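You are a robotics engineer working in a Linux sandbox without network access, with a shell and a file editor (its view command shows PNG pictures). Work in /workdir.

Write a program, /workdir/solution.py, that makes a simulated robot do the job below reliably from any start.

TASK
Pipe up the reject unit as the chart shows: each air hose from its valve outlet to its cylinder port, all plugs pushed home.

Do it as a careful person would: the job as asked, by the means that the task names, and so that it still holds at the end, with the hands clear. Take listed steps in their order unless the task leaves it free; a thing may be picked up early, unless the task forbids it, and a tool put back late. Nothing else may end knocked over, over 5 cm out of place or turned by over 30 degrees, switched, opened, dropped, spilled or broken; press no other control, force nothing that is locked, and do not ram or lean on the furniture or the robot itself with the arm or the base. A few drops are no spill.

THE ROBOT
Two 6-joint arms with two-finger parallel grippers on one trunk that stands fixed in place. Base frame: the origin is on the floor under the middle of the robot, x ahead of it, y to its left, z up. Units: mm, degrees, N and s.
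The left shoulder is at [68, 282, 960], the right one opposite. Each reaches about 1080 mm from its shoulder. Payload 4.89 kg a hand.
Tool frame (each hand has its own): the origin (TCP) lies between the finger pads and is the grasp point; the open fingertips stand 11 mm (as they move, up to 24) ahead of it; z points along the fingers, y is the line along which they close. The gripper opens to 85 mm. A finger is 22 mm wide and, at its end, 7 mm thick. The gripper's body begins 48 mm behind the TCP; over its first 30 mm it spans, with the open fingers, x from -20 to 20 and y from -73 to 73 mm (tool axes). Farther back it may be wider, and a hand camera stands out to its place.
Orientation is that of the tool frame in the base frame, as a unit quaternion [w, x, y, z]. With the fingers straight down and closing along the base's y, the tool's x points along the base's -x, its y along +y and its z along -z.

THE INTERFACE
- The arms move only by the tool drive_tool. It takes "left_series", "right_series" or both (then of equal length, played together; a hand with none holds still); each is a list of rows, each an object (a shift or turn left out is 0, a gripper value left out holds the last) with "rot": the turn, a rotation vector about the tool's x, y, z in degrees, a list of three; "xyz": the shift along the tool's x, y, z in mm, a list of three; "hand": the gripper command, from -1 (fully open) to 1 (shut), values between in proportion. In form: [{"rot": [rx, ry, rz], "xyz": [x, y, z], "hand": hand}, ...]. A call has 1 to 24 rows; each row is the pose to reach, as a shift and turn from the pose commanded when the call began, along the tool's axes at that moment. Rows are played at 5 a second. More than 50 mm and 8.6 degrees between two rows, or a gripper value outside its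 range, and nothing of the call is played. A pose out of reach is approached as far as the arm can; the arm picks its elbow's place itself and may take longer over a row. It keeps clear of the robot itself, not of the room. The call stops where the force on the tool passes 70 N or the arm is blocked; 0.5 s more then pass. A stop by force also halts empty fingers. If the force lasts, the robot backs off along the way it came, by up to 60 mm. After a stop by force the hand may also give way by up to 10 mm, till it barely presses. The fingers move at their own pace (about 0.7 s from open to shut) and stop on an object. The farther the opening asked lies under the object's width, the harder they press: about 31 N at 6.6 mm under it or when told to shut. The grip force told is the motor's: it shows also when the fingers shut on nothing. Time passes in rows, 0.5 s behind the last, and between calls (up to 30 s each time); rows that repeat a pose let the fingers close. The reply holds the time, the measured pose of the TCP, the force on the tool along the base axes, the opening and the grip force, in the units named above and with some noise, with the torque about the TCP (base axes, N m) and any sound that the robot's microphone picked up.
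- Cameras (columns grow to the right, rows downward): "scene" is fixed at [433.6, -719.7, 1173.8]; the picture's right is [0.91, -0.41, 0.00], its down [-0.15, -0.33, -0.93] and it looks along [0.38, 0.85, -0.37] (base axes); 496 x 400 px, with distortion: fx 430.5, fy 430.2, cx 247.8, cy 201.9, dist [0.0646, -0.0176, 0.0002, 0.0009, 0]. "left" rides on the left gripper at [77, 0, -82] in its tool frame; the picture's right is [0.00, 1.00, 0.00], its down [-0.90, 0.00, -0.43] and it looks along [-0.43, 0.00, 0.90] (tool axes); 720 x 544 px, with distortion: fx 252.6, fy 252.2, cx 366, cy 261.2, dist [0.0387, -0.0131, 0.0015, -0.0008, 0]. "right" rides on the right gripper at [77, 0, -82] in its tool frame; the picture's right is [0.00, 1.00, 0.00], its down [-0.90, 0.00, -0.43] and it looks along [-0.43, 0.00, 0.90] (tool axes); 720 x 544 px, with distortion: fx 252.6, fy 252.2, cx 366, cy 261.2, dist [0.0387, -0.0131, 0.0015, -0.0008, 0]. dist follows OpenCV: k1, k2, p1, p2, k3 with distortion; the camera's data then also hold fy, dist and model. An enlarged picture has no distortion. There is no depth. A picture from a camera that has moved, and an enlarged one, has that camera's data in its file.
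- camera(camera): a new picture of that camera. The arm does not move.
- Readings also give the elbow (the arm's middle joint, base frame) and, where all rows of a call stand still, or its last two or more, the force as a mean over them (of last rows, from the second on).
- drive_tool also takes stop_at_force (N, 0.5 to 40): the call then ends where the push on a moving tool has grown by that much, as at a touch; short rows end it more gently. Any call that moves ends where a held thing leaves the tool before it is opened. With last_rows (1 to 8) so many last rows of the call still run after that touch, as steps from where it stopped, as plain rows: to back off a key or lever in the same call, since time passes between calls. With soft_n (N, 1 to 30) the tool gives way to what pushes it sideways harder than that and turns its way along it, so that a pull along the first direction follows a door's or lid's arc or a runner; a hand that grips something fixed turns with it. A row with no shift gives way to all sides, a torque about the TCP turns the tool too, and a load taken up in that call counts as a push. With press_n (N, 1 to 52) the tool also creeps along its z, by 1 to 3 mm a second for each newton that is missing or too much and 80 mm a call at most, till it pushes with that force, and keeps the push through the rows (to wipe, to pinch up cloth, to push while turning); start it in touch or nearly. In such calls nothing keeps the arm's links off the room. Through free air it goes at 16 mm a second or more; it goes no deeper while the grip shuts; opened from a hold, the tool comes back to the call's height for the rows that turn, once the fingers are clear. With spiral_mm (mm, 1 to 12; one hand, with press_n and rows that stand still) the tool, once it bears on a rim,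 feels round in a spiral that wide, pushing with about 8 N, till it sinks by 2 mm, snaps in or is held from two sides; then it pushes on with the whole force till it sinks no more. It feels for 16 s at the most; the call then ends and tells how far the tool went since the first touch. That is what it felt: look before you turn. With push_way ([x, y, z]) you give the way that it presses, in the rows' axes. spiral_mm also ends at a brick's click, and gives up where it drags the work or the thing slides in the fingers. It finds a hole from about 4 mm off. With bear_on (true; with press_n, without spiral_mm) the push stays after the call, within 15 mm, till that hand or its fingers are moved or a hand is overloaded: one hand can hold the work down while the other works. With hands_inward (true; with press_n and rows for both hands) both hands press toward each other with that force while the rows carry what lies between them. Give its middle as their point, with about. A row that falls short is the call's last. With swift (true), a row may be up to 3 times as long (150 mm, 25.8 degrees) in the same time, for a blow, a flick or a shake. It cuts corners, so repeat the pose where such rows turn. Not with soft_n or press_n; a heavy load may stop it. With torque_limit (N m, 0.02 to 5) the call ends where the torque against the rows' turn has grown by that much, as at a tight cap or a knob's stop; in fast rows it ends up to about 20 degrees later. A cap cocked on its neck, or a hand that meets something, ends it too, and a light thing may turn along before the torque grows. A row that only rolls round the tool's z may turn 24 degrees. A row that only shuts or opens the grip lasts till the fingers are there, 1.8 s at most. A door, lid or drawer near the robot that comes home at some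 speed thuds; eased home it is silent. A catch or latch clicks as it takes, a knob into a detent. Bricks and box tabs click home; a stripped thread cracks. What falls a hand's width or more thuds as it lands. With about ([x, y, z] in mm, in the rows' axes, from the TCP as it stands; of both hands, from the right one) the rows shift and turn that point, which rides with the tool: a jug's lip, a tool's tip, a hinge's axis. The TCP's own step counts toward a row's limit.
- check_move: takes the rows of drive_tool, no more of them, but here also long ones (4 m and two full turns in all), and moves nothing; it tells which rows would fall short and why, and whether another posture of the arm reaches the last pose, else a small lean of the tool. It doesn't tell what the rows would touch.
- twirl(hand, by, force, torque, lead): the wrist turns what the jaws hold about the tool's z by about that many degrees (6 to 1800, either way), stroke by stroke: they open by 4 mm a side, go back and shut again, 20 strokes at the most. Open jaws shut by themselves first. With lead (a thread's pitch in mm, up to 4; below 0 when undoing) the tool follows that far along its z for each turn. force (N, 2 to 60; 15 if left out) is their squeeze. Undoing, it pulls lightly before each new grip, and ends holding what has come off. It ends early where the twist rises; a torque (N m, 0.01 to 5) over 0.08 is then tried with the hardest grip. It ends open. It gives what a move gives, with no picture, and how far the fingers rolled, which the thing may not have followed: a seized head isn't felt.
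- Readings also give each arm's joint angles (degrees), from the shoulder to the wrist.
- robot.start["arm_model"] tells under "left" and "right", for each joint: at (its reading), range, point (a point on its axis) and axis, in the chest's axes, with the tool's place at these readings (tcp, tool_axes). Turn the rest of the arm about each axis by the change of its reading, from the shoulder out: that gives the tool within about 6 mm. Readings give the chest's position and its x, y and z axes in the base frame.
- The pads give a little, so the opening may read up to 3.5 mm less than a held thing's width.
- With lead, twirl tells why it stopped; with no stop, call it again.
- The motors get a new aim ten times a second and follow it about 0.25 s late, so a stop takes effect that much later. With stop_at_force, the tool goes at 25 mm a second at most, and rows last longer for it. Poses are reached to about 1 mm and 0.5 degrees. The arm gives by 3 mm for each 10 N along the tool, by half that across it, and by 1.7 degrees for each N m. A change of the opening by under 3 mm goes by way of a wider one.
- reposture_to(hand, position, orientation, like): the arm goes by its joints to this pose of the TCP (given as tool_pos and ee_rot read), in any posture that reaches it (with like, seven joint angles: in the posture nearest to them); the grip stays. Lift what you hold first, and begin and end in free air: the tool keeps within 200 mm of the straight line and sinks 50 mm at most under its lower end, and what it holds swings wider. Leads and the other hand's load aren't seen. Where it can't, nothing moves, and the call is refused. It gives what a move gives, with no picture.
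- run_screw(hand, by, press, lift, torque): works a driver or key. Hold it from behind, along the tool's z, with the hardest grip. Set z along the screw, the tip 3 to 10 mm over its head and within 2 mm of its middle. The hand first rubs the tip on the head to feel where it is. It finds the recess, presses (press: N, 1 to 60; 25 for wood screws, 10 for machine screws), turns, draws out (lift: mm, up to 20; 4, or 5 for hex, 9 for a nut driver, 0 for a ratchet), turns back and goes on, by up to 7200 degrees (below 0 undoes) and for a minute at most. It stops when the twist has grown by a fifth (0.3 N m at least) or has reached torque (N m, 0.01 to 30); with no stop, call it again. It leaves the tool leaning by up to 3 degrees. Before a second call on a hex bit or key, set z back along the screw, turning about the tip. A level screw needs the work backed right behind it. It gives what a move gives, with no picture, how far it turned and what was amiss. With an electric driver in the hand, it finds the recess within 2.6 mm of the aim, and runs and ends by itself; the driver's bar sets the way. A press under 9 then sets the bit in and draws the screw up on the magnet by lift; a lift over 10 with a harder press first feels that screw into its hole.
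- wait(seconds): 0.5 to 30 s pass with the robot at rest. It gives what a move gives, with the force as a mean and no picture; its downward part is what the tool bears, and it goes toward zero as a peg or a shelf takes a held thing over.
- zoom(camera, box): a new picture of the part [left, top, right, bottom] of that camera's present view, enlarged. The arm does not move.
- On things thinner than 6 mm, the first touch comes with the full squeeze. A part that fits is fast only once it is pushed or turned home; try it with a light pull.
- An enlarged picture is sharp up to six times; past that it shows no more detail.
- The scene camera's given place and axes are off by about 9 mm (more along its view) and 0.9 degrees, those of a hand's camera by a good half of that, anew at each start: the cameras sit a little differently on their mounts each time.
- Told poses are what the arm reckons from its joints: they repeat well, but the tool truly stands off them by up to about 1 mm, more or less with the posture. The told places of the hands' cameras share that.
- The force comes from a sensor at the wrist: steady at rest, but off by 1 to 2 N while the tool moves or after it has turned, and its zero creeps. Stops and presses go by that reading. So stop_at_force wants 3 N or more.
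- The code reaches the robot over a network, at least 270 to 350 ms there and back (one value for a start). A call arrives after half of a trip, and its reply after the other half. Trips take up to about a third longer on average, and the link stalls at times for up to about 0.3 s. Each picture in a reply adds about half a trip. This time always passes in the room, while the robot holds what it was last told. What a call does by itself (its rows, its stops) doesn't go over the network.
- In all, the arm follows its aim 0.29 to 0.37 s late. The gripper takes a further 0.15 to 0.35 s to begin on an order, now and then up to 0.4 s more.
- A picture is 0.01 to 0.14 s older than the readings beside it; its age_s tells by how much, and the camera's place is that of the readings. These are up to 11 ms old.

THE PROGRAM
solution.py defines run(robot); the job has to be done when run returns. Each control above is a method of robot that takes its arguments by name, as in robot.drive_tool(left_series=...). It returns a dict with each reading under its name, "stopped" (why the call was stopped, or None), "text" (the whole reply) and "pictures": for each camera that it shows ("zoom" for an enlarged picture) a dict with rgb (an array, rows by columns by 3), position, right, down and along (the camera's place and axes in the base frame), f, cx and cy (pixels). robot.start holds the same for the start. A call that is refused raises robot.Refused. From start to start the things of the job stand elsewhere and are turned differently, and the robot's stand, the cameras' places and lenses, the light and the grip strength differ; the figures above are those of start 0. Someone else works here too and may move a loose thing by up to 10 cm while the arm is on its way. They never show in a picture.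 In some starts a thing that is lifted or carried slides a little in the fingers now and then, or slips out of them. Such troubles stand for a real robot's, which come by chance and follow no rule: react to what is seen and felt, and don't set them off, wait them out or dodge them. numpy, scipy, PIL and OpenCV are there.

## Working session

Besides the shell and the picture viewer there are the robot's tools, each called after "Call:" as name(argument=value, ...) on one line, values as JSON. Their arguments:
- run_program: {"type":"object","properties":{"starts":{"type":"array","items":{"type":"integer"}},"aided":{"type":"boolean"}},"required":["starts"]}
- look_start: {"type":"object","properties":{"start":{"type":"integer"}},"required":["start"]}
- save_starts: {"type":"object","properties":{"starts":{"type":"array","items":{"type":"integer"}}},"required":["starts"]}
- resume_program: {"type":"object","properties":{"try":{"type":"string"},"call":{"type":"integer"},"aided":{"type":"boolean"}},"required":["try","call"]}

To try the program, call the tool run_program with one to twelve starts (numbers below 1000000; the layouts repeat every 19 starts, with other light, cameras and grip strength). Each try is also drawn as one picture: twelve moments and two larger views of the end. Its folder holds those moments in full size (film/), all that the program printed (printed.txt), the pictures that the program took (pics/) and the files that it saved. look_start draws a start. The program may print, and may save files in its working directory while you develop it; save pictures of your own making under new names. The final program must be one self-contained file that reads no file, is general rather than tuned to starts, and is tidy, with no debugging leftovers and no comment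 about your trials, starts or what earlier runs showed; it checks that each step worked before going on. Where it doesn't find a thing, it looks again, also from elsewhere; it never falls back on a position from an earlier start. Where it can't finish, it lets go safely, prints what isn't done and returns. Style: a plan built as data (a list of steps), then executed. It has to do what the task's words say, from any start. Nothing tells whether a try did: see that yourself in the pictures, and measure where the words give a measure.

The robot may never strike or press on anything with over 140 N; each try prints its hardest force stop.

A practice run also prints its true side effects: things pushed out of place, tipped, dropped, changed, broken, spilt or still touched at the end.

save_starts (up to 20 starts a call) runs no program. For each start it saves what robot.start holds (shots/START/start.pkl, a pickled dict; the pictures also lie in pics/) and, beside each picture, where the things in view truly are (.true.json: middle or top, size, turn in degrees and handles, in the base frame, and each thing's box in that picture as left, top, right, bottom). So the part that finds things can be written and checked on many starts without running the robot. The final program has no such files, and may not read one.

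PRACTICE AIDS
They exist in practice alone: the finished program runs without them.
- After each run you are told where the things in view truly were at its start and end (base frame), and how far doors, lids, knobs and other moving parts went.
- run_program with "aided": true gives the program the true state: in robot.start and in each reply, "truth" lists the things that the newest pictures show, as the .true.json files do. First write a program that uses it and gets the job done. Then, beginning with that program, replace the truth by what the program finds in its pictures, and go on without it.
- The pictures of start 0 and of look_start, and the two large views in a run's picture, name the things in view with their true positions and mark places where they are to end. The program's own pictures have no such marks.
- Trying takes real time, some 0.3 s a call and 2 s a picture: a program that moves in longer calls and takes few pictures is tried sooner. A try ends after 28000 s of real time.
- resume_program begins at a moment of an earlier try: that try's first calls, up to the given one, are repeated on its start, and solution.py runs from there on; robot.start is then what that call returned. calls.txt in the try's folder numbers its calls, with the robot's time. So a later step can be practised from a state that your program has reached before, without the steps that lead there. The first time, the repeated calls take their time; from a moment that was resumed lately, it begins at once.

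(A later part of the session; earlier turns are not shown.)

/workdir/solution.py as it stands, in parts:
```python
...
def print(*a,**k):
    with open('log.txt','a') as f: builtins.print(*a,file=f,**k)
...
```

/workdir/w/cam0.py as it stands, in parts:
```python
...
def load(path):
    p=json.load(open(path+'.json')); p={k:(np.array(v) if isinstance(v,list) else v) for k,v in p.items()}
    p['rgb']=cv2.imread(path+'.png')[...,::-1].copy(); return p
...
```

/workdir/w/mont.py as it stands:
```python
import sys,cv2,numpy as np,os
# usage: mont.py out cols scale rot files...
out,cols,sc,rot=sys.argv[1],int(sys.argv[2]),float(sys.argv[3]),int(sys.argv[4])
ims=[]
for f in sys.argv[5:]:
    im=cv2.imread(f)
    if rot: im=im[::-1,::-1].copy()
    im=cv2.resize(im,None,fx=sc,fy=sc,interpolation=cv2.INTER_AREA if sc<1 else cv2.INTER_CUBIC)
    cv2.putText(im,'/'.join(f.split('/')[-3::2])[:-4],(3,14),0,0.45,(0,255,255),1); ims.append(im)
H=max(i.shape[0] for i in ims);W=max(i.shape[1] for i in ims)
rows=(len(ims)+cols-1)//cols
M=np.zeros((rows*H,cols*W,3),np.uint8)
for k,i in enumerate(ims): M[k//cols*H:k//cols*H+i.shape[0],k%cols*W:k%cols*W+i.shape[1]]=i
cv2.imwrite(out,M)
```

View /workdir/w/m.png

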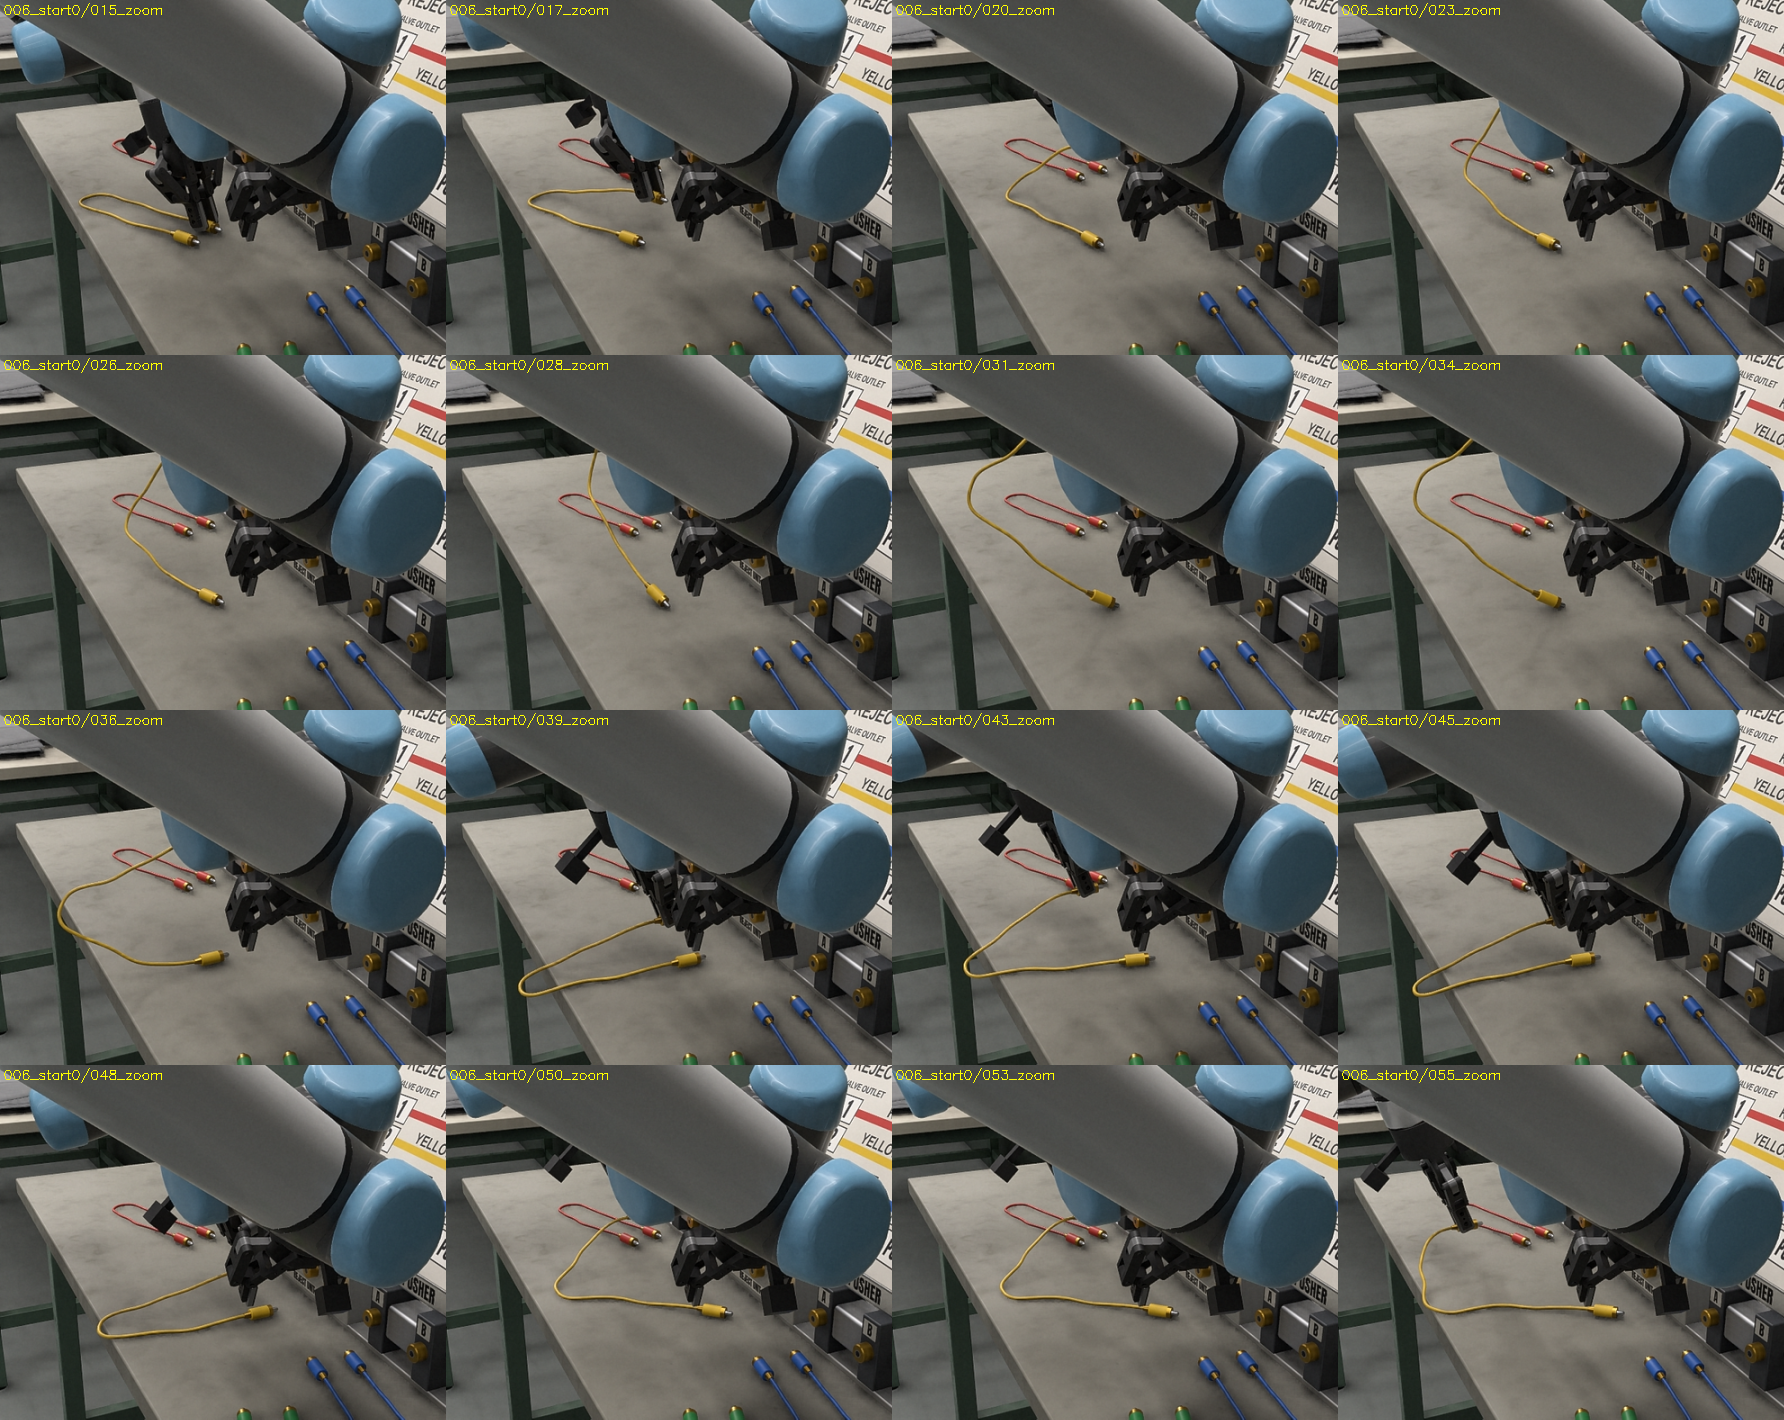

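```bash
cd /workdir; mkdir -p src; cat > src/a_head.py <<'EOF'
"""Pipe up the reject unit: every air hose from its valve outlet to its cylinder port.

Lengths are in mm, angles in degrees, places in the robot's base frame.
A hand's pose is [x, y, z, heading, tilt]: the fingers point down, lean by `tilt` towards `heading`
and close across it, with the hand's camera behind them.
A plug's pose is [x, y, z, heading, pitch]: the middle of its barrel and the way its pin points.
"""
import itertools
from dataclasses import dataclass, field

import cv2
import numpy as np
from scipy.optimize import least_squares, linear_sum_assignment
from scipy.spatial import cKDTree
from scipy.spatial.transform import Rotation

SIDES = {"left": 1, "right": -1}
UP = np.array([0.0, 0.0, 1.0])

# The unit, measured from the middle of the row of its port faces.
PORT_PLACES = np.array([240.0, 160.0, 75.0, 25.0, -25.0, -75.0, -160.0, -240.0])
OUTLETS = (2, 3, 4, 5)
CYLINDERS = ((0, 1), (6, 7))
PORT_HEIGHT = 48.0
PORT_RADIUS = 10.5
PORT_LENGTH = 12.0
BORE_RADIUS = 3.9

# A plug, measured from the middle of its barrel.
PLUG_RADIUS = 7.0
BARREL = 14.0
PLUG_END = 23.0
SEATED = 15.0
HOSE_RADIUS = 2.3

# The hand.
FULL_GAP = 85.0
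FINGERTIP = 24.0
FINGER_HALF_WIDTH = 11.0
CAMERA_ON_HAND = np.array([77.0, 0.0, -82.0])


class Setback(Exception):
    """A step did not work out; the message says what was seen or felt."""


# ---------------------------------------------------------------- geometry

def wrap(angle):
    return (angle + 180.0) % 360.0 - 180.0


def direction(heading, pitch=0.0):
    h, p = np.radians([heading, pitch])
    return np.array([np.cos(h) * np.cos(p), np.sin(h) * np.cos(p), np.sin(p)])


def turn(rotation_vector):
    return cv2.Rodrigues(np.radians(np.asarray(rotation_vector, float)))[0]


def hand_axes(pose):
    across, along = direction(pose[3] + 90), direction(pose[3], pose[4] - 90)
    return np.column_stack([np.cross(across, along), across, along])


def shifted(pose, shift):
    return np.r_[pose[:3] + shift, pose[3:]]


def pose_for_camera(place, heading, tilt):
    """The hand's pose that puts its camera at `place`."""
    pose = np.r_[place, heading, tilt]
    return shifted(pose, -hand_axes(pose) @ CAMERA_ON_HAND)

EOF
cat > src/b_motion.py <<'EOF'

# ---------------------------------------------------------------- the robot

class Rig:
    """The robot's two hands and their cameras."""

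    def __init__(self, robot):
        self.robot = robot
        self.reply = robot.start
        self.mounts = {side: np.zeros(6) for side in SIDES}
        self.headings = {side: 0.0 for side in SIDES}

    def read(self, side, name):
        return np.array(self.reply[f"{side}_{name}"], float)

    def axes(self, side):
        return Rotation.from_quat(np.roll(self.read(side, "ee_rot"), -1)).as_matrix()

    def pose(self, side):
        _, across, along = self.axes(side).T
        heading = np.degrees(np.arctan2(-across[0], across[1]))
        heading = self.headings[side] + wrap(heading - self.headings[side])
        tilt = np.degrees(np.arctan2(along @ direction(heading), -along[2]))
        return np.r_[self.read(side, "tool_pos"), heading, tilt]

    def drive(self, series, **options):
        """One call of drive_tool with rows by side; tells why it stopped, if it did."""
        self.reply = self.robot.drive_tool(**{f"{s}_series": rows for s, rows in series.items()}, **options)
        self.headings = {side: self.pose(side)[3] for side in SIDES}
        return self.reply["stopped"]

    def move(self, routes, gaps=None, pace=45.0, **options):
        """Lead hands through their lists of poses at `pace` mm a row; tells why it stopped, if it did."""
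        tracks = {}
        for side, route in routes.items():
            poses = np.array([self.pose(side), *route])
            legs = np.diff(poses, axis=0)
            cost = np.maximum(np.linalg.norm(legs[:, :3], axis=1) / pace, np.linalg.norm(legs[:, 3:], axis=1) / 7.2)
            tracks[side] = poses, np.r_[0, np.cumsum(cost + 1e-6)]
        rows_needed = int(np.ceil(max(clock[-1] for _, clock in tracks.values())))
        speeds = np.r_[0.3, 0.7, np.ones(rows_needed - 2), 0.7, 0.3] if rows_needed > 2 else np.ones(rows_needed)
        shares = np.cumsum(speeds) / speeds.sum()
        for part in np.array_split(shares, int(np.ceil(len(shares) / 24))):
            series = {}
            for side, (poses, clock) in tracks.items():
                origin, axes = self.read(side, "tool_pos"), self.axes(side)
                series[side] = []
                for share in part:
                    aim = np.array([np.interp(share * clock[-1], clock, column) for column in poses.T])
                    row = {"xyz": ((aim[:3] - origin) @ axes).tolist(),
                           "rot": Rotation.from_matrix(axes.T @ hand_axes(aim)).as_rotvec(degrees=True).tolist()}
                    if gaps and side in gaps:
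                        row["hand"] = 1 - 2 * gaps[side] / FULL_GAP
                    series[side].append(row)
            stopped = self.drive(series, **options)
            if stopped:
                return stopped
        return None

EOF
cat src/a_head.py src/b_motion.py > solution.py; cat >> solution.py <<'EOF'
import pickle
def run(robot):
    rig=Rig(robot); D={}
    def snap(tag,side,box=None):
        r=robot.camera(camera=side) if box is None else robot.zoom(camera=side,box=box)
        D[tag,side]=r['pictures'][side if box is None else 'zoom']
    def both(tag,x,y,z,h,t,boxes=(None,)):
        st=rig.move({s:[pose_for_camera([x,y*k,z],h*k,t)] for s,k in SIDES.items()})
        if st: print(tag,st)
        for i,b in enumerate(boxes):
            for s in SIDES: snap(tag+str(i),s,b)
    both('first',520,140,1090,0,30,([150,40,570,320],))
    both('chart',730,140,1150,-10,40,([200,80,520,320],))
    both('survey',680,130,1030,0,0,(None,[120,0,600,300]))
    both('calA',640,230,920,-40,30)
    both('calB',640,130,880,0,40)
    both('calC',670,100,940,40,15)
    pickle.dump(D,open('D.pkl','wb'))
EOF
```

```text
(no output)
```

Call:
run_program(starts=[0,3,4,5,9,10,11,14,17,18], aided=true)

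```text
start 0: the program ran to its end; ended at 24 s after 20 calls; force stops 0; side effects: none; picture: runs/007_start0/film.png
truly, at the start (base frame, mm): red air hose middle [779.0, 389.0, 743.0]; red hose plug middle [794.0, 274.0, 747.0], turned -162.0 degrees; red hose plug middle [836.0, 288.0, 747.0], turned -162.0 degrees; yellow air hose middle [689.0, 189.0, 743.0]; yellow hose plug middle [725.0, 79.0, 747.0], turned -151.0 degrees; yellow hose plug middle [763.0, 100.0, 747.0], turned -151.0 degrees; blue air hose middle [807.0, -234.0, 743.0]; blue hose plug middle [798.0, -118.0, 747.0], turned -7.0 degrees; blue hose plug middle [842.0, -123.0, 747.0], turned -7.0 degrees; green air hose middle [673.0, -290.0, 743.0]; green hose plug middle [689.0, -175.0, 747.0], turned -19.0 degrees; green hose plug middle [731.0, -190.0, 747.0], turned -19.0 degrees
truly, at the end (base frame, mm): red air hose middle [779.0, 389.0, 743.0]; red hose plug middle [794.0, 274.0, 747.0], turned -162.0 degrees; red hose plug middle [836.0, 288.0, 747.0], turned -162.0 degrees; yellow air hose middle [689.0, 189.0, 743.0]; yellow hose plug middle [725.0, 79.0, 747.0], turned -151.0 degrees; yellow hose plug middle [763.0, 100.0, 747.0], turned -151.0 degrees; blue air hose middle [807.0, -234.0, 743.0]; blue hose plug middle [798.0, -118.0, 747.0], turned -7.0 degrees; blue hose plug middle [842.0, -123.0, 747.0], turned -7.0 degrees; green air hose middle [673.0, -290.0, 743.0]; green hose plug middle [689.0, -175.0, 747.0], turned -19.0 degrees; green hose plug middle [731.0, -190.0, 747.0], turned -19.0 degrees; hose chart middle [1110.0, 71.0, 873.0], turned -94.0 degrees

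start 3: the program ran to its end; ended at 23 s after 20 calls; force stops 0; side effects: none; picture: runs/007_start3/film.png
truly, at the start (base frame, mm): red air hose middle [795.0, 238.0, 743.0]; red hose plug middle [745.0, 145.0, 747.0], turned 145.0 degrees; red hose plug middle [780.0, 120.0, 747.0], turned 145.0 degrees; yellow air hose middle [694.0, 176.0, 743.0]; yellow hose plug middle [640.0, 73.0, 747.0], turned 163.0 degrees; yellow hose plug middle [682.0, 60.0, 747.0], turned 163.0 degrees; blue air hose middle [702.0, -214.0, 743.0]; blue hose plug middle [719.0, -99.0, 747.0], turned -19.0 degrees; blue hose plug middle [760.0, -113.0, 747.0], turned -19.0 degrees; green air hose middle [722.0, -339.0, 743.0]; green hose plug middle [648.0, -249.0, 747.0], turned 28.0 degrees; green hose plug middle [687.0, -228.0, 747.0], turned 29.0 degrees
truly, at the end (base frame, mm): red air hose middle [795.0, 238.0, 743.0]; red hose plug middle [745.0, 145.0, 747.0], turned 145.0 degrees; red hose plug middle [780.0, 120.0, 747.0], turned 145.0 degrees; yellow air hose middle [694.0, 176.0, 743.0]; yellow hose plug middle [640.0, 73.0, 747.0], turned 163.0 degrees; yellow hose plug middle [682.0, 60.0, 747.0], turned 163.0 degrees; blue air hose middle [702.0, -214.0, 743.0]; blue hose plug middle [719.0, -99.0, 747.0], turned -19.0 degrees; blue hose plug middle [760.0, -113.0, 747.0], turned -19.0 degrees; green air hose middle [722.0, -339.0, 743.0]; green hose plug middle [648.0, -249.0, 747.0], turned 28.0 degrees; green hose plug middle [687.0, -228.0, 747.0], turned 29.0 degrees; hose chart middle [1151.0, -58.0, 873.0], turned -90.0 degrees

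start 4: the program ran to its end; ended at 23 s after 20 calls; force stops 0; side effects: none; picture: runs/007_start4/film.png
truly, at the start (base frame, mm): red air hose middle [796.0, 215.0, 743.0]; red hose plug middle [786.0, 100.0, 747.0], turned -178.0 degrees; red hose plug middle [829.0, 103.0, 747.0], turned -173.0 degrees; yellow air hose middle [712.0, 305.0, 743.0]; yellow hose plug middle [687.0, 188.0, 747.0], turned 177.0 degrees; yellow hose plug middle [729.0, 194.0, 747.0], turned 175.0 degrees; blue air hose middle [739.0, -199.0, 743.0]; blue hose plug middle [781.0, -90.0, 747.0], turned -32.0 degrees; blue hose plug middle [818.0, -114.0, 747.0], turned -32.0 degrees; green air hose middle [690.0, -258.0, 744.0]; green hose plug middle [678.0, -142.0, 747.0], turned -6.0 degrees; green hose plug middle [722.0, -147.0, 747.0], turned -6.0 degrees
truly, at the end (base frame, mm): red air hose middle [796.0, 215.0, 743.0]; red hose plug middle [786.0, 100.0, 747.0], turned -178.0 degrees; red hose plug middle [829.0, 103.0, 747.0], turned -173.0 degrees; yellow air hose middle [712.0, 305.0, 743.0]; yellow hose plug middle [687.0, 188.0, 747.0], turned 177.0 degrees; yellow hose plug middle [729.0, 194.0, 747.0], turned 175.0 degrees; blue air hose middle [739.0, -199.0, 743.0]; blue hose plug middle [781.0, -90.0, 747.0], turned -32.0 degrees; blue hose plug middle [818.0, -114.0, 747.0], turned -32.0 degrees; green air hose middle [690.0, -258.0, 744.0]; green hose plug middle [678.0, -142.0, 747.0], turned -6.0 degrees; green hose plug middle [722.0, -147.0, 747.0], turned -6.0 degrees; hose chart middle [1144.0, 45.0, 873.0], turned -101.0 degrees

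start 5: the program ran to its end; ended at 23 s after 20 calls; force stops 0; side effects: none; picture: runs/007_start5/film.png
truly, at the start (base frame, mm): red air hose middle [677.0, 75.0, 744.0]; red hose plug middle [623.0, -27.0, 747.0], turned 165.0 degrees; red hose plug middle [664.0, -41.0, 747.0], turned 162.0 degrees; yellow air hose middle [699.0, 137.0, 743.0]; yellow hose plug middle [670.0, 27.0, 747.0], turned 176.0 degrees; yellow hose plug middle [709.0, 20.0, 747.0], turned 172.0 degrees; blue air hose middle [711.0, -244.0, 743.0]; blue hose plug middle [630.0, -160.0, 747.0], turned 35.0 degrees; blue hose plug middle [667.0, -136.0, 747.0], turned 32.0 degrees; green air hose middle [746.0, -368.0, 744.0]; green hose plug middle [671.0, -274.0, 747.0], turned 30.0 degrees; green hose plug middle [727.0, -254.0, 747.0], turned 21.0 degrees
truly, at the end (base frame, mm): red air hose middle [677.0, 75.0, 744.0]; red hose plug middle [623.0, -27.0, 747.0], turned 165.0 degrees; red hose plug middle [664.0, -41.0, 747.0], turned 162.0 degrees; yellow air hose middle [699.0, 137.0, 743.0]; yellow hose plug middle [670.0, 27.0, 747.0], turned 176.0 degrees; yellow hose plug middle [709.0, 20.0, 747.0], turned 172.0 degrees; blue air hose middle [711.0, -244.0, 743.0]; blue hose plug middle [630.0, -160.0, 747.0], turned 35.0 degrees; blue hose plug middle [667.0, -136.0, 747.0], turned 32.0 degrees; green air hose middle [746.0, -368.0, 744.0]; green hose plug middle [671.0, -274.0, 747.0], turned 30.0 degrees; green hose plug middle [727.0, -254.0, 747.0], turned 21.0 degrees; hose chart middle [1122.0, -132.0, 873.0], turned -96.0 degrees

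start 9: the program ran to its end; ended at 22 s after 20 calls; force stops 0; side effects: none; picture: runs/007_start9/film.png
truly, at the start (base frame, mm): red air hose middle [808.0, 336.0, 743.0]; red hose plug middle [744.0, 241.0, 747.0], turned 151.0 degrees; red hose plug middle [782.0, 220.0, 747.0], turned 151.0 degrees; yellow air hose middle [650.0, 228.0, 743.0]; yellow hose plug middle [689.0, 119.0, 747.0], turned -149.0 degrees; yellow hose plug middle [727.0, 141.0, 747.0], turned -149.0 degrees; blue air hose middle [674.0, -150.0, 743.0]; blue hose plug middle [701.0, -36.0, 747.0], turned -25.0 degrees; blue hose plug middle [742.0, -55.0, 747.0], turned -25.0 degrees; green air hose middle [651.0, -259.0, 744.0]; green hose plug middle [674.0, -144.0, 747.0], turned -20.0 degrees; green hose plug middle [714.0, -162.0, 747.0], turned -22.0 degrees
truly, at the end (base frame, mm): red air hose middle [808.0, 336.0, 743.0]; red hose plug middle [744.0, 241.0, 747.0], turned 151.0 degrees; red hose plug middle [782.0, 220.0, 747.0], turned 151.0 degrees; yellow air hose middle [650.0, 228.0, 743.0]; yellow hose plug middle [689.0, 119.0, 747.0], turned -149.0 degrees; yellow hose plug middle [727.0, 141.0, 747.0], turned -149.0 degrees; blue air hose middle [674.0, -150.0, 743.0]; blue hose plug middle [701.0, -36.0, 747.0], turned -25.0 degrees; blue hose plug middle [742.0, -55.0, 747.0], turned -25.0 degrees; green air hose middle [651.0, -259.0, 744.0]; green hose plug middle [674.0, -144.0, 747.0], turned -20.0 degrees; green hose plug middle [714.0, -162.0, 747.0], turned -22.0 degrees; hose chart middle [1089.0, 9.0, 873.0], turned -90.0 degrees

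start 10: the program ran to its end; ended at 22 s after 20 calls; force stops 0; side effects: none; picture: runs/007_start10/film.png
truly, at the start (base frame, mm): red air hose middle [759.0, 271.0, 743.0]; red hose plug middle [716.0, 163.0, 747.0], turned 169.0 degrees; red hose plug middle [759.0, 154.0, 747.0], turned 169.0 degrees; yellow air hose middle [581.0, 312.0, 742.0]; yellow hose plug middle [609.0, 199.0, 747.0], turned -154.0 degrees; yellow hose plug middle [649.0, 218.0, 747.0], turned -154.0 degrees; blue air hose middle [787.0, -192.0, 743.0]; blue hose plug middle [747.0, -83.0, 747.0], turned 9.0 degrees; blue hose plug middle [790.0, -76.0, 747.0], turned 9.0 degrees; green air hose middle [782.0, -312.0, 744.0]; green hose plug middle [754.0, -200.0, 747.0], turned 3.0 degrees; green hose plug middle [798.0, -197.0, 747.0], turned 3.0 degrees
truly, at the end (base frame, mm): red air hose middle [759.0, 271.0, 743.0]; red hose plug middle [716.0, 163.0, 747.0], turned 169.0 degrees; red hose plug middle [759.0, 154.0, 747.0], turned 169.0 degrees; yellow air hose middle [581.0, 312.0, 742.0]; yellow hose plug middle [609.0, 199.0, 747.0], turned -154.0 degrees; yellow hose plug middle [649.0, 218.0, 747.0], turned -154.0 degrees; blue air hose middle [787.0, -192.0, 743.0]; blue hose plug middle [747.0, -83.0, 747.0], turned 9.0 degrees; blue hose plug middle [790.0, -76.0, 747.0], turned 9.0 degrees; green air hose middle [782.0, -312.0, 744.0]; green hose plug middle [754.0, -200.0, 747.0], turned 3.0 degrees; green hose plug middle [798.0, -197.0, 747.0], turned 3.0 degrees; hose chart middle [1068.0, -54.0, 873.0], turned -84.0 degrees

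start 11: the program ran to its end; ended at 23 s after 20 calls; force stops 0; side effects: none; picture: runs/007_start11/film.png
truly, at the start (base frame, mm): red air hose middle [775.0, 109.0, 743.0]; red hose plug middle [731.0, 1.0, 747.0], turned 168.0 degrees; red hose plug middle [773.0, -8.0, 747.0], turned 168.0 degrees; yellow air hose middle [715.0, 190.0, 743.0]; yellow hose plug middle [688.0, 77.0, 747.0], turned 177.0 degrees; yellow hose plug middle [732.0, 74.0, 747.0], turned 177.0 degrees; blue air hose middle [705.0, -260.0, 744.0]; blue hose plug middle [748.0, -149.0, 747.0], turned -30.0 degrees; blue hose plug middle [783.0, -177.0, 747.0], turned -34.0 degrees; green air hose middle [726.0, -282.0, 745.0]; green hose plug middle [645.0, -199.0, 747.0], turned 33.0 degrees; green hose plug middle [682.0, -173.0, 747.0], turned 35.0 degrees
truly, at the end (base frame, mm): red air hose middle [775.0, 109.0, 743.0]; red hose plug middle [731.0, 1.0, 747.0], turned 168.0 degrees; red hose plug middle [773.0, -8.0, 747.0], turned 168.0 degrees; yellow air hose middle [715.0, 190.0, 743.0]; yellow hose plug middle [688.0, 77.0, 747.0], turned 177.0 degrees; yellow hose plug middle [732.0, 74.0, 747.0], turned 177.0 degrees; blue air hose middle [705.0, -260.0, 744.0]; blue hose plug middle [748.0, -149.0, 747.0], turned -30.0 degrees; blue hose plug middle [783.0, -177.0, 747.0], turned -34.0 degrees; green air hose middle [726.0, -282.0, 745.0]; green hose plug middle [645.0, -199.0, 747.0], turned 33.0 degrees; green hose plug middle [682.0, -173.0, 747.0], turned 35.0 degrees; hose chart middle [1056.0, -103.0, 873.0], turned -89.0 degrees

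start 14: the program ran to its end; ended at 24 s after 20 calls; force stops 0; side effects: none; picture: runs/007_start14/film.png
truly, at the start (base frame, mm): red air hose middle [582.0, 187.0, 742.0]; red hose plug middle [606.0, 72.0, 747.0], turned -157.0 degrees; red hose plug middle [646.0, 90.0, 747.0], turned -157.0 degrees; yellow air hose middle [782.0, 236.0, 743.0]; yellow hose plug middle [733.0, 132.0, 747.0], turned 164.0 degrees; yellow hose plug middle [775.0, 118.0, 747.0], turned 164.0 degrees; blue air hose middle [630.0, -192.0, 744.0]; blue hose plug middle [644.0, -79.0, 747.0], turned -23.0 degrees; blue hose plug middle [688.0, -89.0, 747.0], turned -17.0 degrees; green air hose middle [601.0, -260.0, 745.0]; green hose plug middle [646.0, -154.0, 747.0], turned -34.0 degrees; green hose plug middle [685.0, -177.0, 747.0], turned -33.0 degrees
truly, at the end (base frame, mm): red air hose middle [582.0, 187.0, 742.0]; red hose plug middle [606.0, 72.0, 747.0], turned -157.0 degrees; red hose plug middle [646.0, 90.0, 747.0], turned -157.0 degrees; yellow air hose middle [782.0, 236.0, 743.0]; yellow hose plug middle [733.0, 132.0, 747.0], turned 164.0 degrees; yellow hose plug middle [775.0, 118.0, 747.0], turned 164.0 degrees; blue air hose middle [630.0, -192.0, 744.0]; blue hose plug middle [644.0, -79.0, 747.0], turned -23.0 degrees; blue hose plug middle [688.0, -89.0, 747.0], turned -17.0 degrees; green air hose middle [601.0, -260.0, 745.0]; green hose plug middle [646.0, -154.0, 747.0], turned -34.0 degrees; green hose plug middle [685.0, -177.0, 747.0], turned -33.0 degrees; hose chart middle [1065.0, 37.0, 873.0], turned -99.0 degrees

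start 17: the program ran to its end; ended at 23 s after 20 calls; force stops 0; side effects: none; picture: runs/007_start17/film.png
truly, at the start (base frame, mm): red air hose middle [802.0, 323.0, 743.0]; red hose plug middle [748.0, 221.0, 747.0], turned 160.0 degrees; red hose plug middle [788.0, 206.0, 747.0], turned 160.0 degrees; yellow air hose middle [645.0, 352.0, 743.0]; yellow hose plug middle [636.0, 236.0, 747.0], turned -173.0 degrees; yellow hose plug middle [680.0, 242.0, 747.0], turned -173.0 degrees; blue air hose middle [657.0, -191.0, 743.0]; blue hose plug middle [644.0, -75.0, 747.0], turned -5.0 degrees; blue hose plug middle [688.0, -78.0, 747.0], turned -5.0 degrees; green air hose middle [707.0, -257.0, 743.0]; green hose plug middle [701.0, -141.0, 747.0], turned -8.0 degrees; green hose plug middle [745.0, -147.0, 747.0], turned -8.0 degrees
truly, at the end (base frame, mm): red air hose middle [802.0, 323.0, 743.0]; red hose plug middle [748.0, 221.0, 747.0], turned 160.0 degrees; red hose plug middle [788.0, 206.0, 747.0], turned 160.0 degrees; yellow air hose middle [645.0, 352.0, 743.0]; yellow hose plug middle [636.0, 236.0, 747.0], turned -173.0 degrees; yellow hose plug middle [680.0, 242.0, 747.0], turned -173.0 degrees; blue air hose middle [657.0, -191.0, 743.0]; blue hose plug middle [644.0, -75.0, 747.0], turned -5.0 degrees; blue hose plug middle [688.0, -78.0, 747.0], turned -5.0 degrees; green air hose middle [707.0, -257.0, 743.0]; green hose plug middle [701.0, -141.0, 747.0], turned -8.0 degrees; green hose plug middle [745.0, -147.0, 747.0], turned -8.0 degrees; hose chart middle [1044.0, -11.0, 873.0], turned -92.0 degrees

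start 18: the program ran to its end; ended at 24 s after 20 calls; force stops 0; side effects: none; picture: runs/007_start18/film.png
truly, at the start (base frame, mm): red air hose middle [698.0, 174.0, 746.0]; red hose plug middle [742.0, 68.0, 747.0], turned -146.0 degrees; red hose plug middle [779.0, 93.0, 747.0], turned -146.0 degrees; yellow air hose middle [688.0, 278.0, 743.0]; yellow hose plug middle [637.0, 173.0, 747.0], turned 165.0 degrees; yellow hose plug middle [679.0, 162.0, 747.0], turned 165.0 degrees; blue air hose middle [629.0, -177.0, 743.0]; blue hose plug middle [648.0, -62.0, 747.0], turned -20.0 degrees; blue hose plug middle [689.0, -77.0, 747.0], turned -20.0 degrees; green air hose middle [782.0, -248.0, 743.0]; green hose plug middle [758.0, -135.0, 747.0], turned 1.0 degrees; green hose plug middle [802.0, -134.0, 747.0], turned 1.0 degrees
truly, at the end (base frame, mm): red air hose middle [698.0, 174.0, 746.0]; red hose plug middle [742.0, 68.0, 747.0], turned -146.0 degrees; red hose plug middle [779.0, 93.0, 747.0], turned -146.0 degrees; yellow air hose middle [688.0, 278.0, 743.0]; yellow hose plug middle [637.0, 173.0, 747.0], turned 165.0 degrees; yellow hose plug middle [679.0, 162.0, 747.0], turned 165.0 degrees; blue air hose middle [629.0, -177.0, 743.0]; blue hose plug middle [648.0, -62.0, 747.0], turned -20.0 degrees; blue hose plug middle [689.0, -77.0, 747.0], turned -20.0 degrees; green air hose middle [782.0, -248.0, 743.0]; green hose plug middle [758.0, -135.0, 747.0], turned 1.0 degrees; green hose plug middle [802.0, -134.0, 747.0], turned 1.0 degrees; hose chart middle [1085.0, -21.0, 873.0], turned -76.0 degrees
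```

```bash
cd /workdir; d=$(ls -d runs/*start5 | tail -1); ls $d/pics/*.png | tr '\n' ' ';  python3 w/mont.py w/m.png 3 0.8 1 $(ls $d/pics/*.png | tail -n +4 | sed -n '1p;3p;5p;7p;8p;9p;11p;13p;14p')
```

```text
runs/007_start5/pics/000_left.png runs/007_start5/pics/000_right.png runs/007_start5/pics/000_scene.png runs/007_start5/pics/002_zoom.png runs/007_start5/pics/003_zoom.png runs/007_start5/pics/006_zoom.png runs/007_start5/pics/007_zoom.png runs/007_start5/pics/009_left.png runs/007_start5/pics/010_right.png runs/007_start5/pics/011_zoom.png runs/007_start5/pics/013_zoom.png runs/007_start5/pics/015_left.png runs/007_start5/pics/016_right.png runs/007_start5/pics/019_left.png runs/007_start5/pics/020_right.png runs/007_start5/pics/022_left.png runs/007_start5/pics/023_right.png 
```

View /workdir/w/m.png

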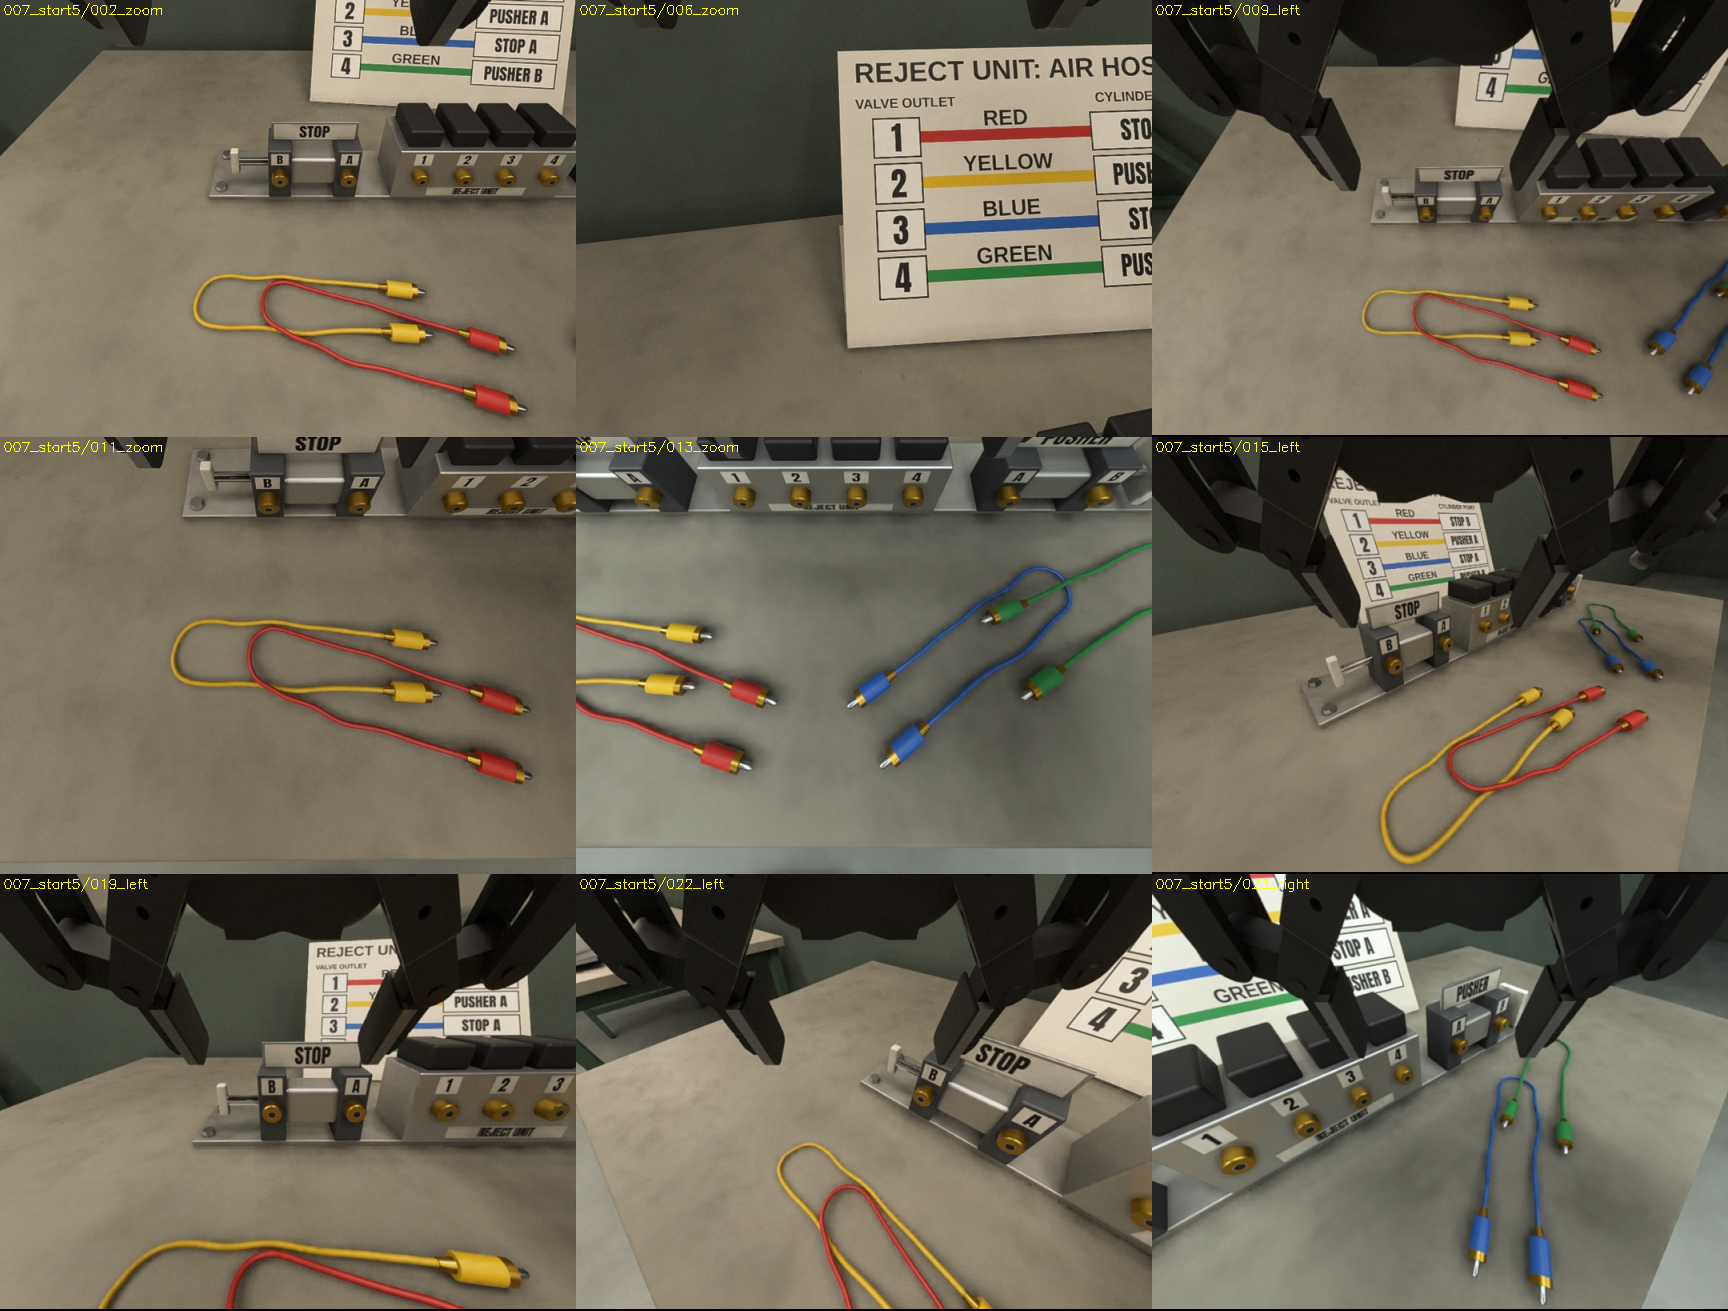

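```bash
cd /workdir; cat > w/t2.py <<'EOF'
import pickle,glob,numpy as np,cv2
H=np.zeros((256,180));tiles=[]
for f in sorted(glob.glob('runs/007_*/D.pkl')):
    D=pickle.load(open(f,'rb'))
    for k,p in D.items():
        im=cv2.GaussianBlur(np.array(p['rgb'],np.float32),(0,0),0.7)
        px=im[::4,::4].reshape(-1,3); px=px[px.mean(1)>max(np.median(px.mean(1)),40)]
        g=np.median(px/px.mean(1,keepdims=True),0)
        if k[0]=='survey1': print(f[5:16],k,g.round(2),np.median(px.mean(1)).round(),p['rgb'].shape,p['f'])
        b=im/g; hsv=cv2.cvtColor(b,cv2.COLOR_RGB2HSV); ch=b.max(2)-b.min(2)
        s=ch/(b.max(2)+25)
        m=s>0.1
        H+=np.histogram2d(s[m]*255,(hsv[...,0][m]+30)%360/2,bins=[256,180],range=[[0,256],[0,180]])[0]
        if k==('survey0','right') or k==('calA0','left') and len(tiles)<6:
            t=np.clip(b,0,255).astype(np.uint8).copy(); t[s<0.3]=t[s<0.3].mean(1,keepdims=True)*0.3+170; tiles.append(t[:400][::-1,::-1,::-1])
h=cv2.resize(cv2.applyColorMap((np.log1p(H)/np.log1p(H.max())*255).astype(np.uint8),cv2.COLORMAP_JET),(720,400),interpolation=0)
for x in range(0,360,30): cv2.putText(h,str(x-30),(x*2,12),0,0.4,(255,255,255))
for y in range(10): cv2.putText(h,str(y/10),(690,y*40),0,0.4,(255,255,255))
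tiles=[h]+tiles[:11]
cv2.imwrite('w/m.png',cv2.resize(np.vstack([np.hstack(tiles[i*3:i*3+3]) for i in range(4)]),None,fx=.8,fy=.8,interpolation=cv2.INTER_AREA))
EOF
python3 w/t2.py
```

```text
007_start0/ ('survey1', 'left') [1.01 1.02 0.96] 113.0 (546, 720, 3) 387.8
007_start0/ ('survey1', 'right') [1.06 1.02 0.93] 109.0 (546, 720, 3) 387.8
007_start10 ('survey1', 'left') [1.1  1.01 0.89] 144.0 (546, 720, 3) 387.8
007_start10 ('survey1', 'right') [1.07 1.01 0.91] 132.0 (546, 720, 3) 387.8
007_start11 ('survey1', 'left') [1.01 1.03 0.96] 115.0 (546, 720, 3) 387.8
007_start11 ('survey1', 'right') [1.04 1.03 0.94] 97.0 (546, 720, 3) 387.8
007_start14 ('survey1', 'left') [1.04 1.03 0.93] 110.0 (546, 720, 3) 387.8
007_start14 ('survey1', 'right') [1.03 1.03 0.94] 106.0 (546, 720, 3) 387.8
007_start17 ('survey1', 'left') [1.03 1.02 0.95] 148.0 (546, 720, 3) 387.8
007_start17 ('survey1', 'right') [1.03 1.02 0.95] 133.0 (546, 720, 3) 387.8
007_start18 ('survey1', 'left') [0.97 1.03 1.01] 134.0 (546, 720, 3) 387.8
007_start18 ('survey1', 'right') [1.   1.03 0.97] 132.0 (546, 720, 3) 387.8
007_start3/ ('survey1', 'left') [1.09 1.03 0.88] 132.0 (546, 720, 3) 387.8
007_start3/ ('survey1', 'right') [1.05 1.04 0.91] 105.0 (546, 720, 3) 387.8
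007_start4/ ('survey1', 'left') [1.07 1.01 0.91] 131.0 (546, 720, 3) 387.8
007_start4/ ('survey1', 'right') [1.07 1.01 0.91] 125.0 (546, 720, 3) 387.8
007_start5/ ('survey1', 'left') [1.11 1.03 0.87] 115.0 (546, 720, 3) 387.8
007_start5/ ('survey1', 'right') [1.04 1.03 0.92] 126.0 (546, 720, 3) 387.8
007_start9/ ('survey1', 'left') [1.03 1.02 0.95] 115.0 (546, 720, 3) 387.8
007_start9/ ('survey1', 'right') [1.05 1.01 0.95] 100.0 (546, 720, 3) 387.8
```

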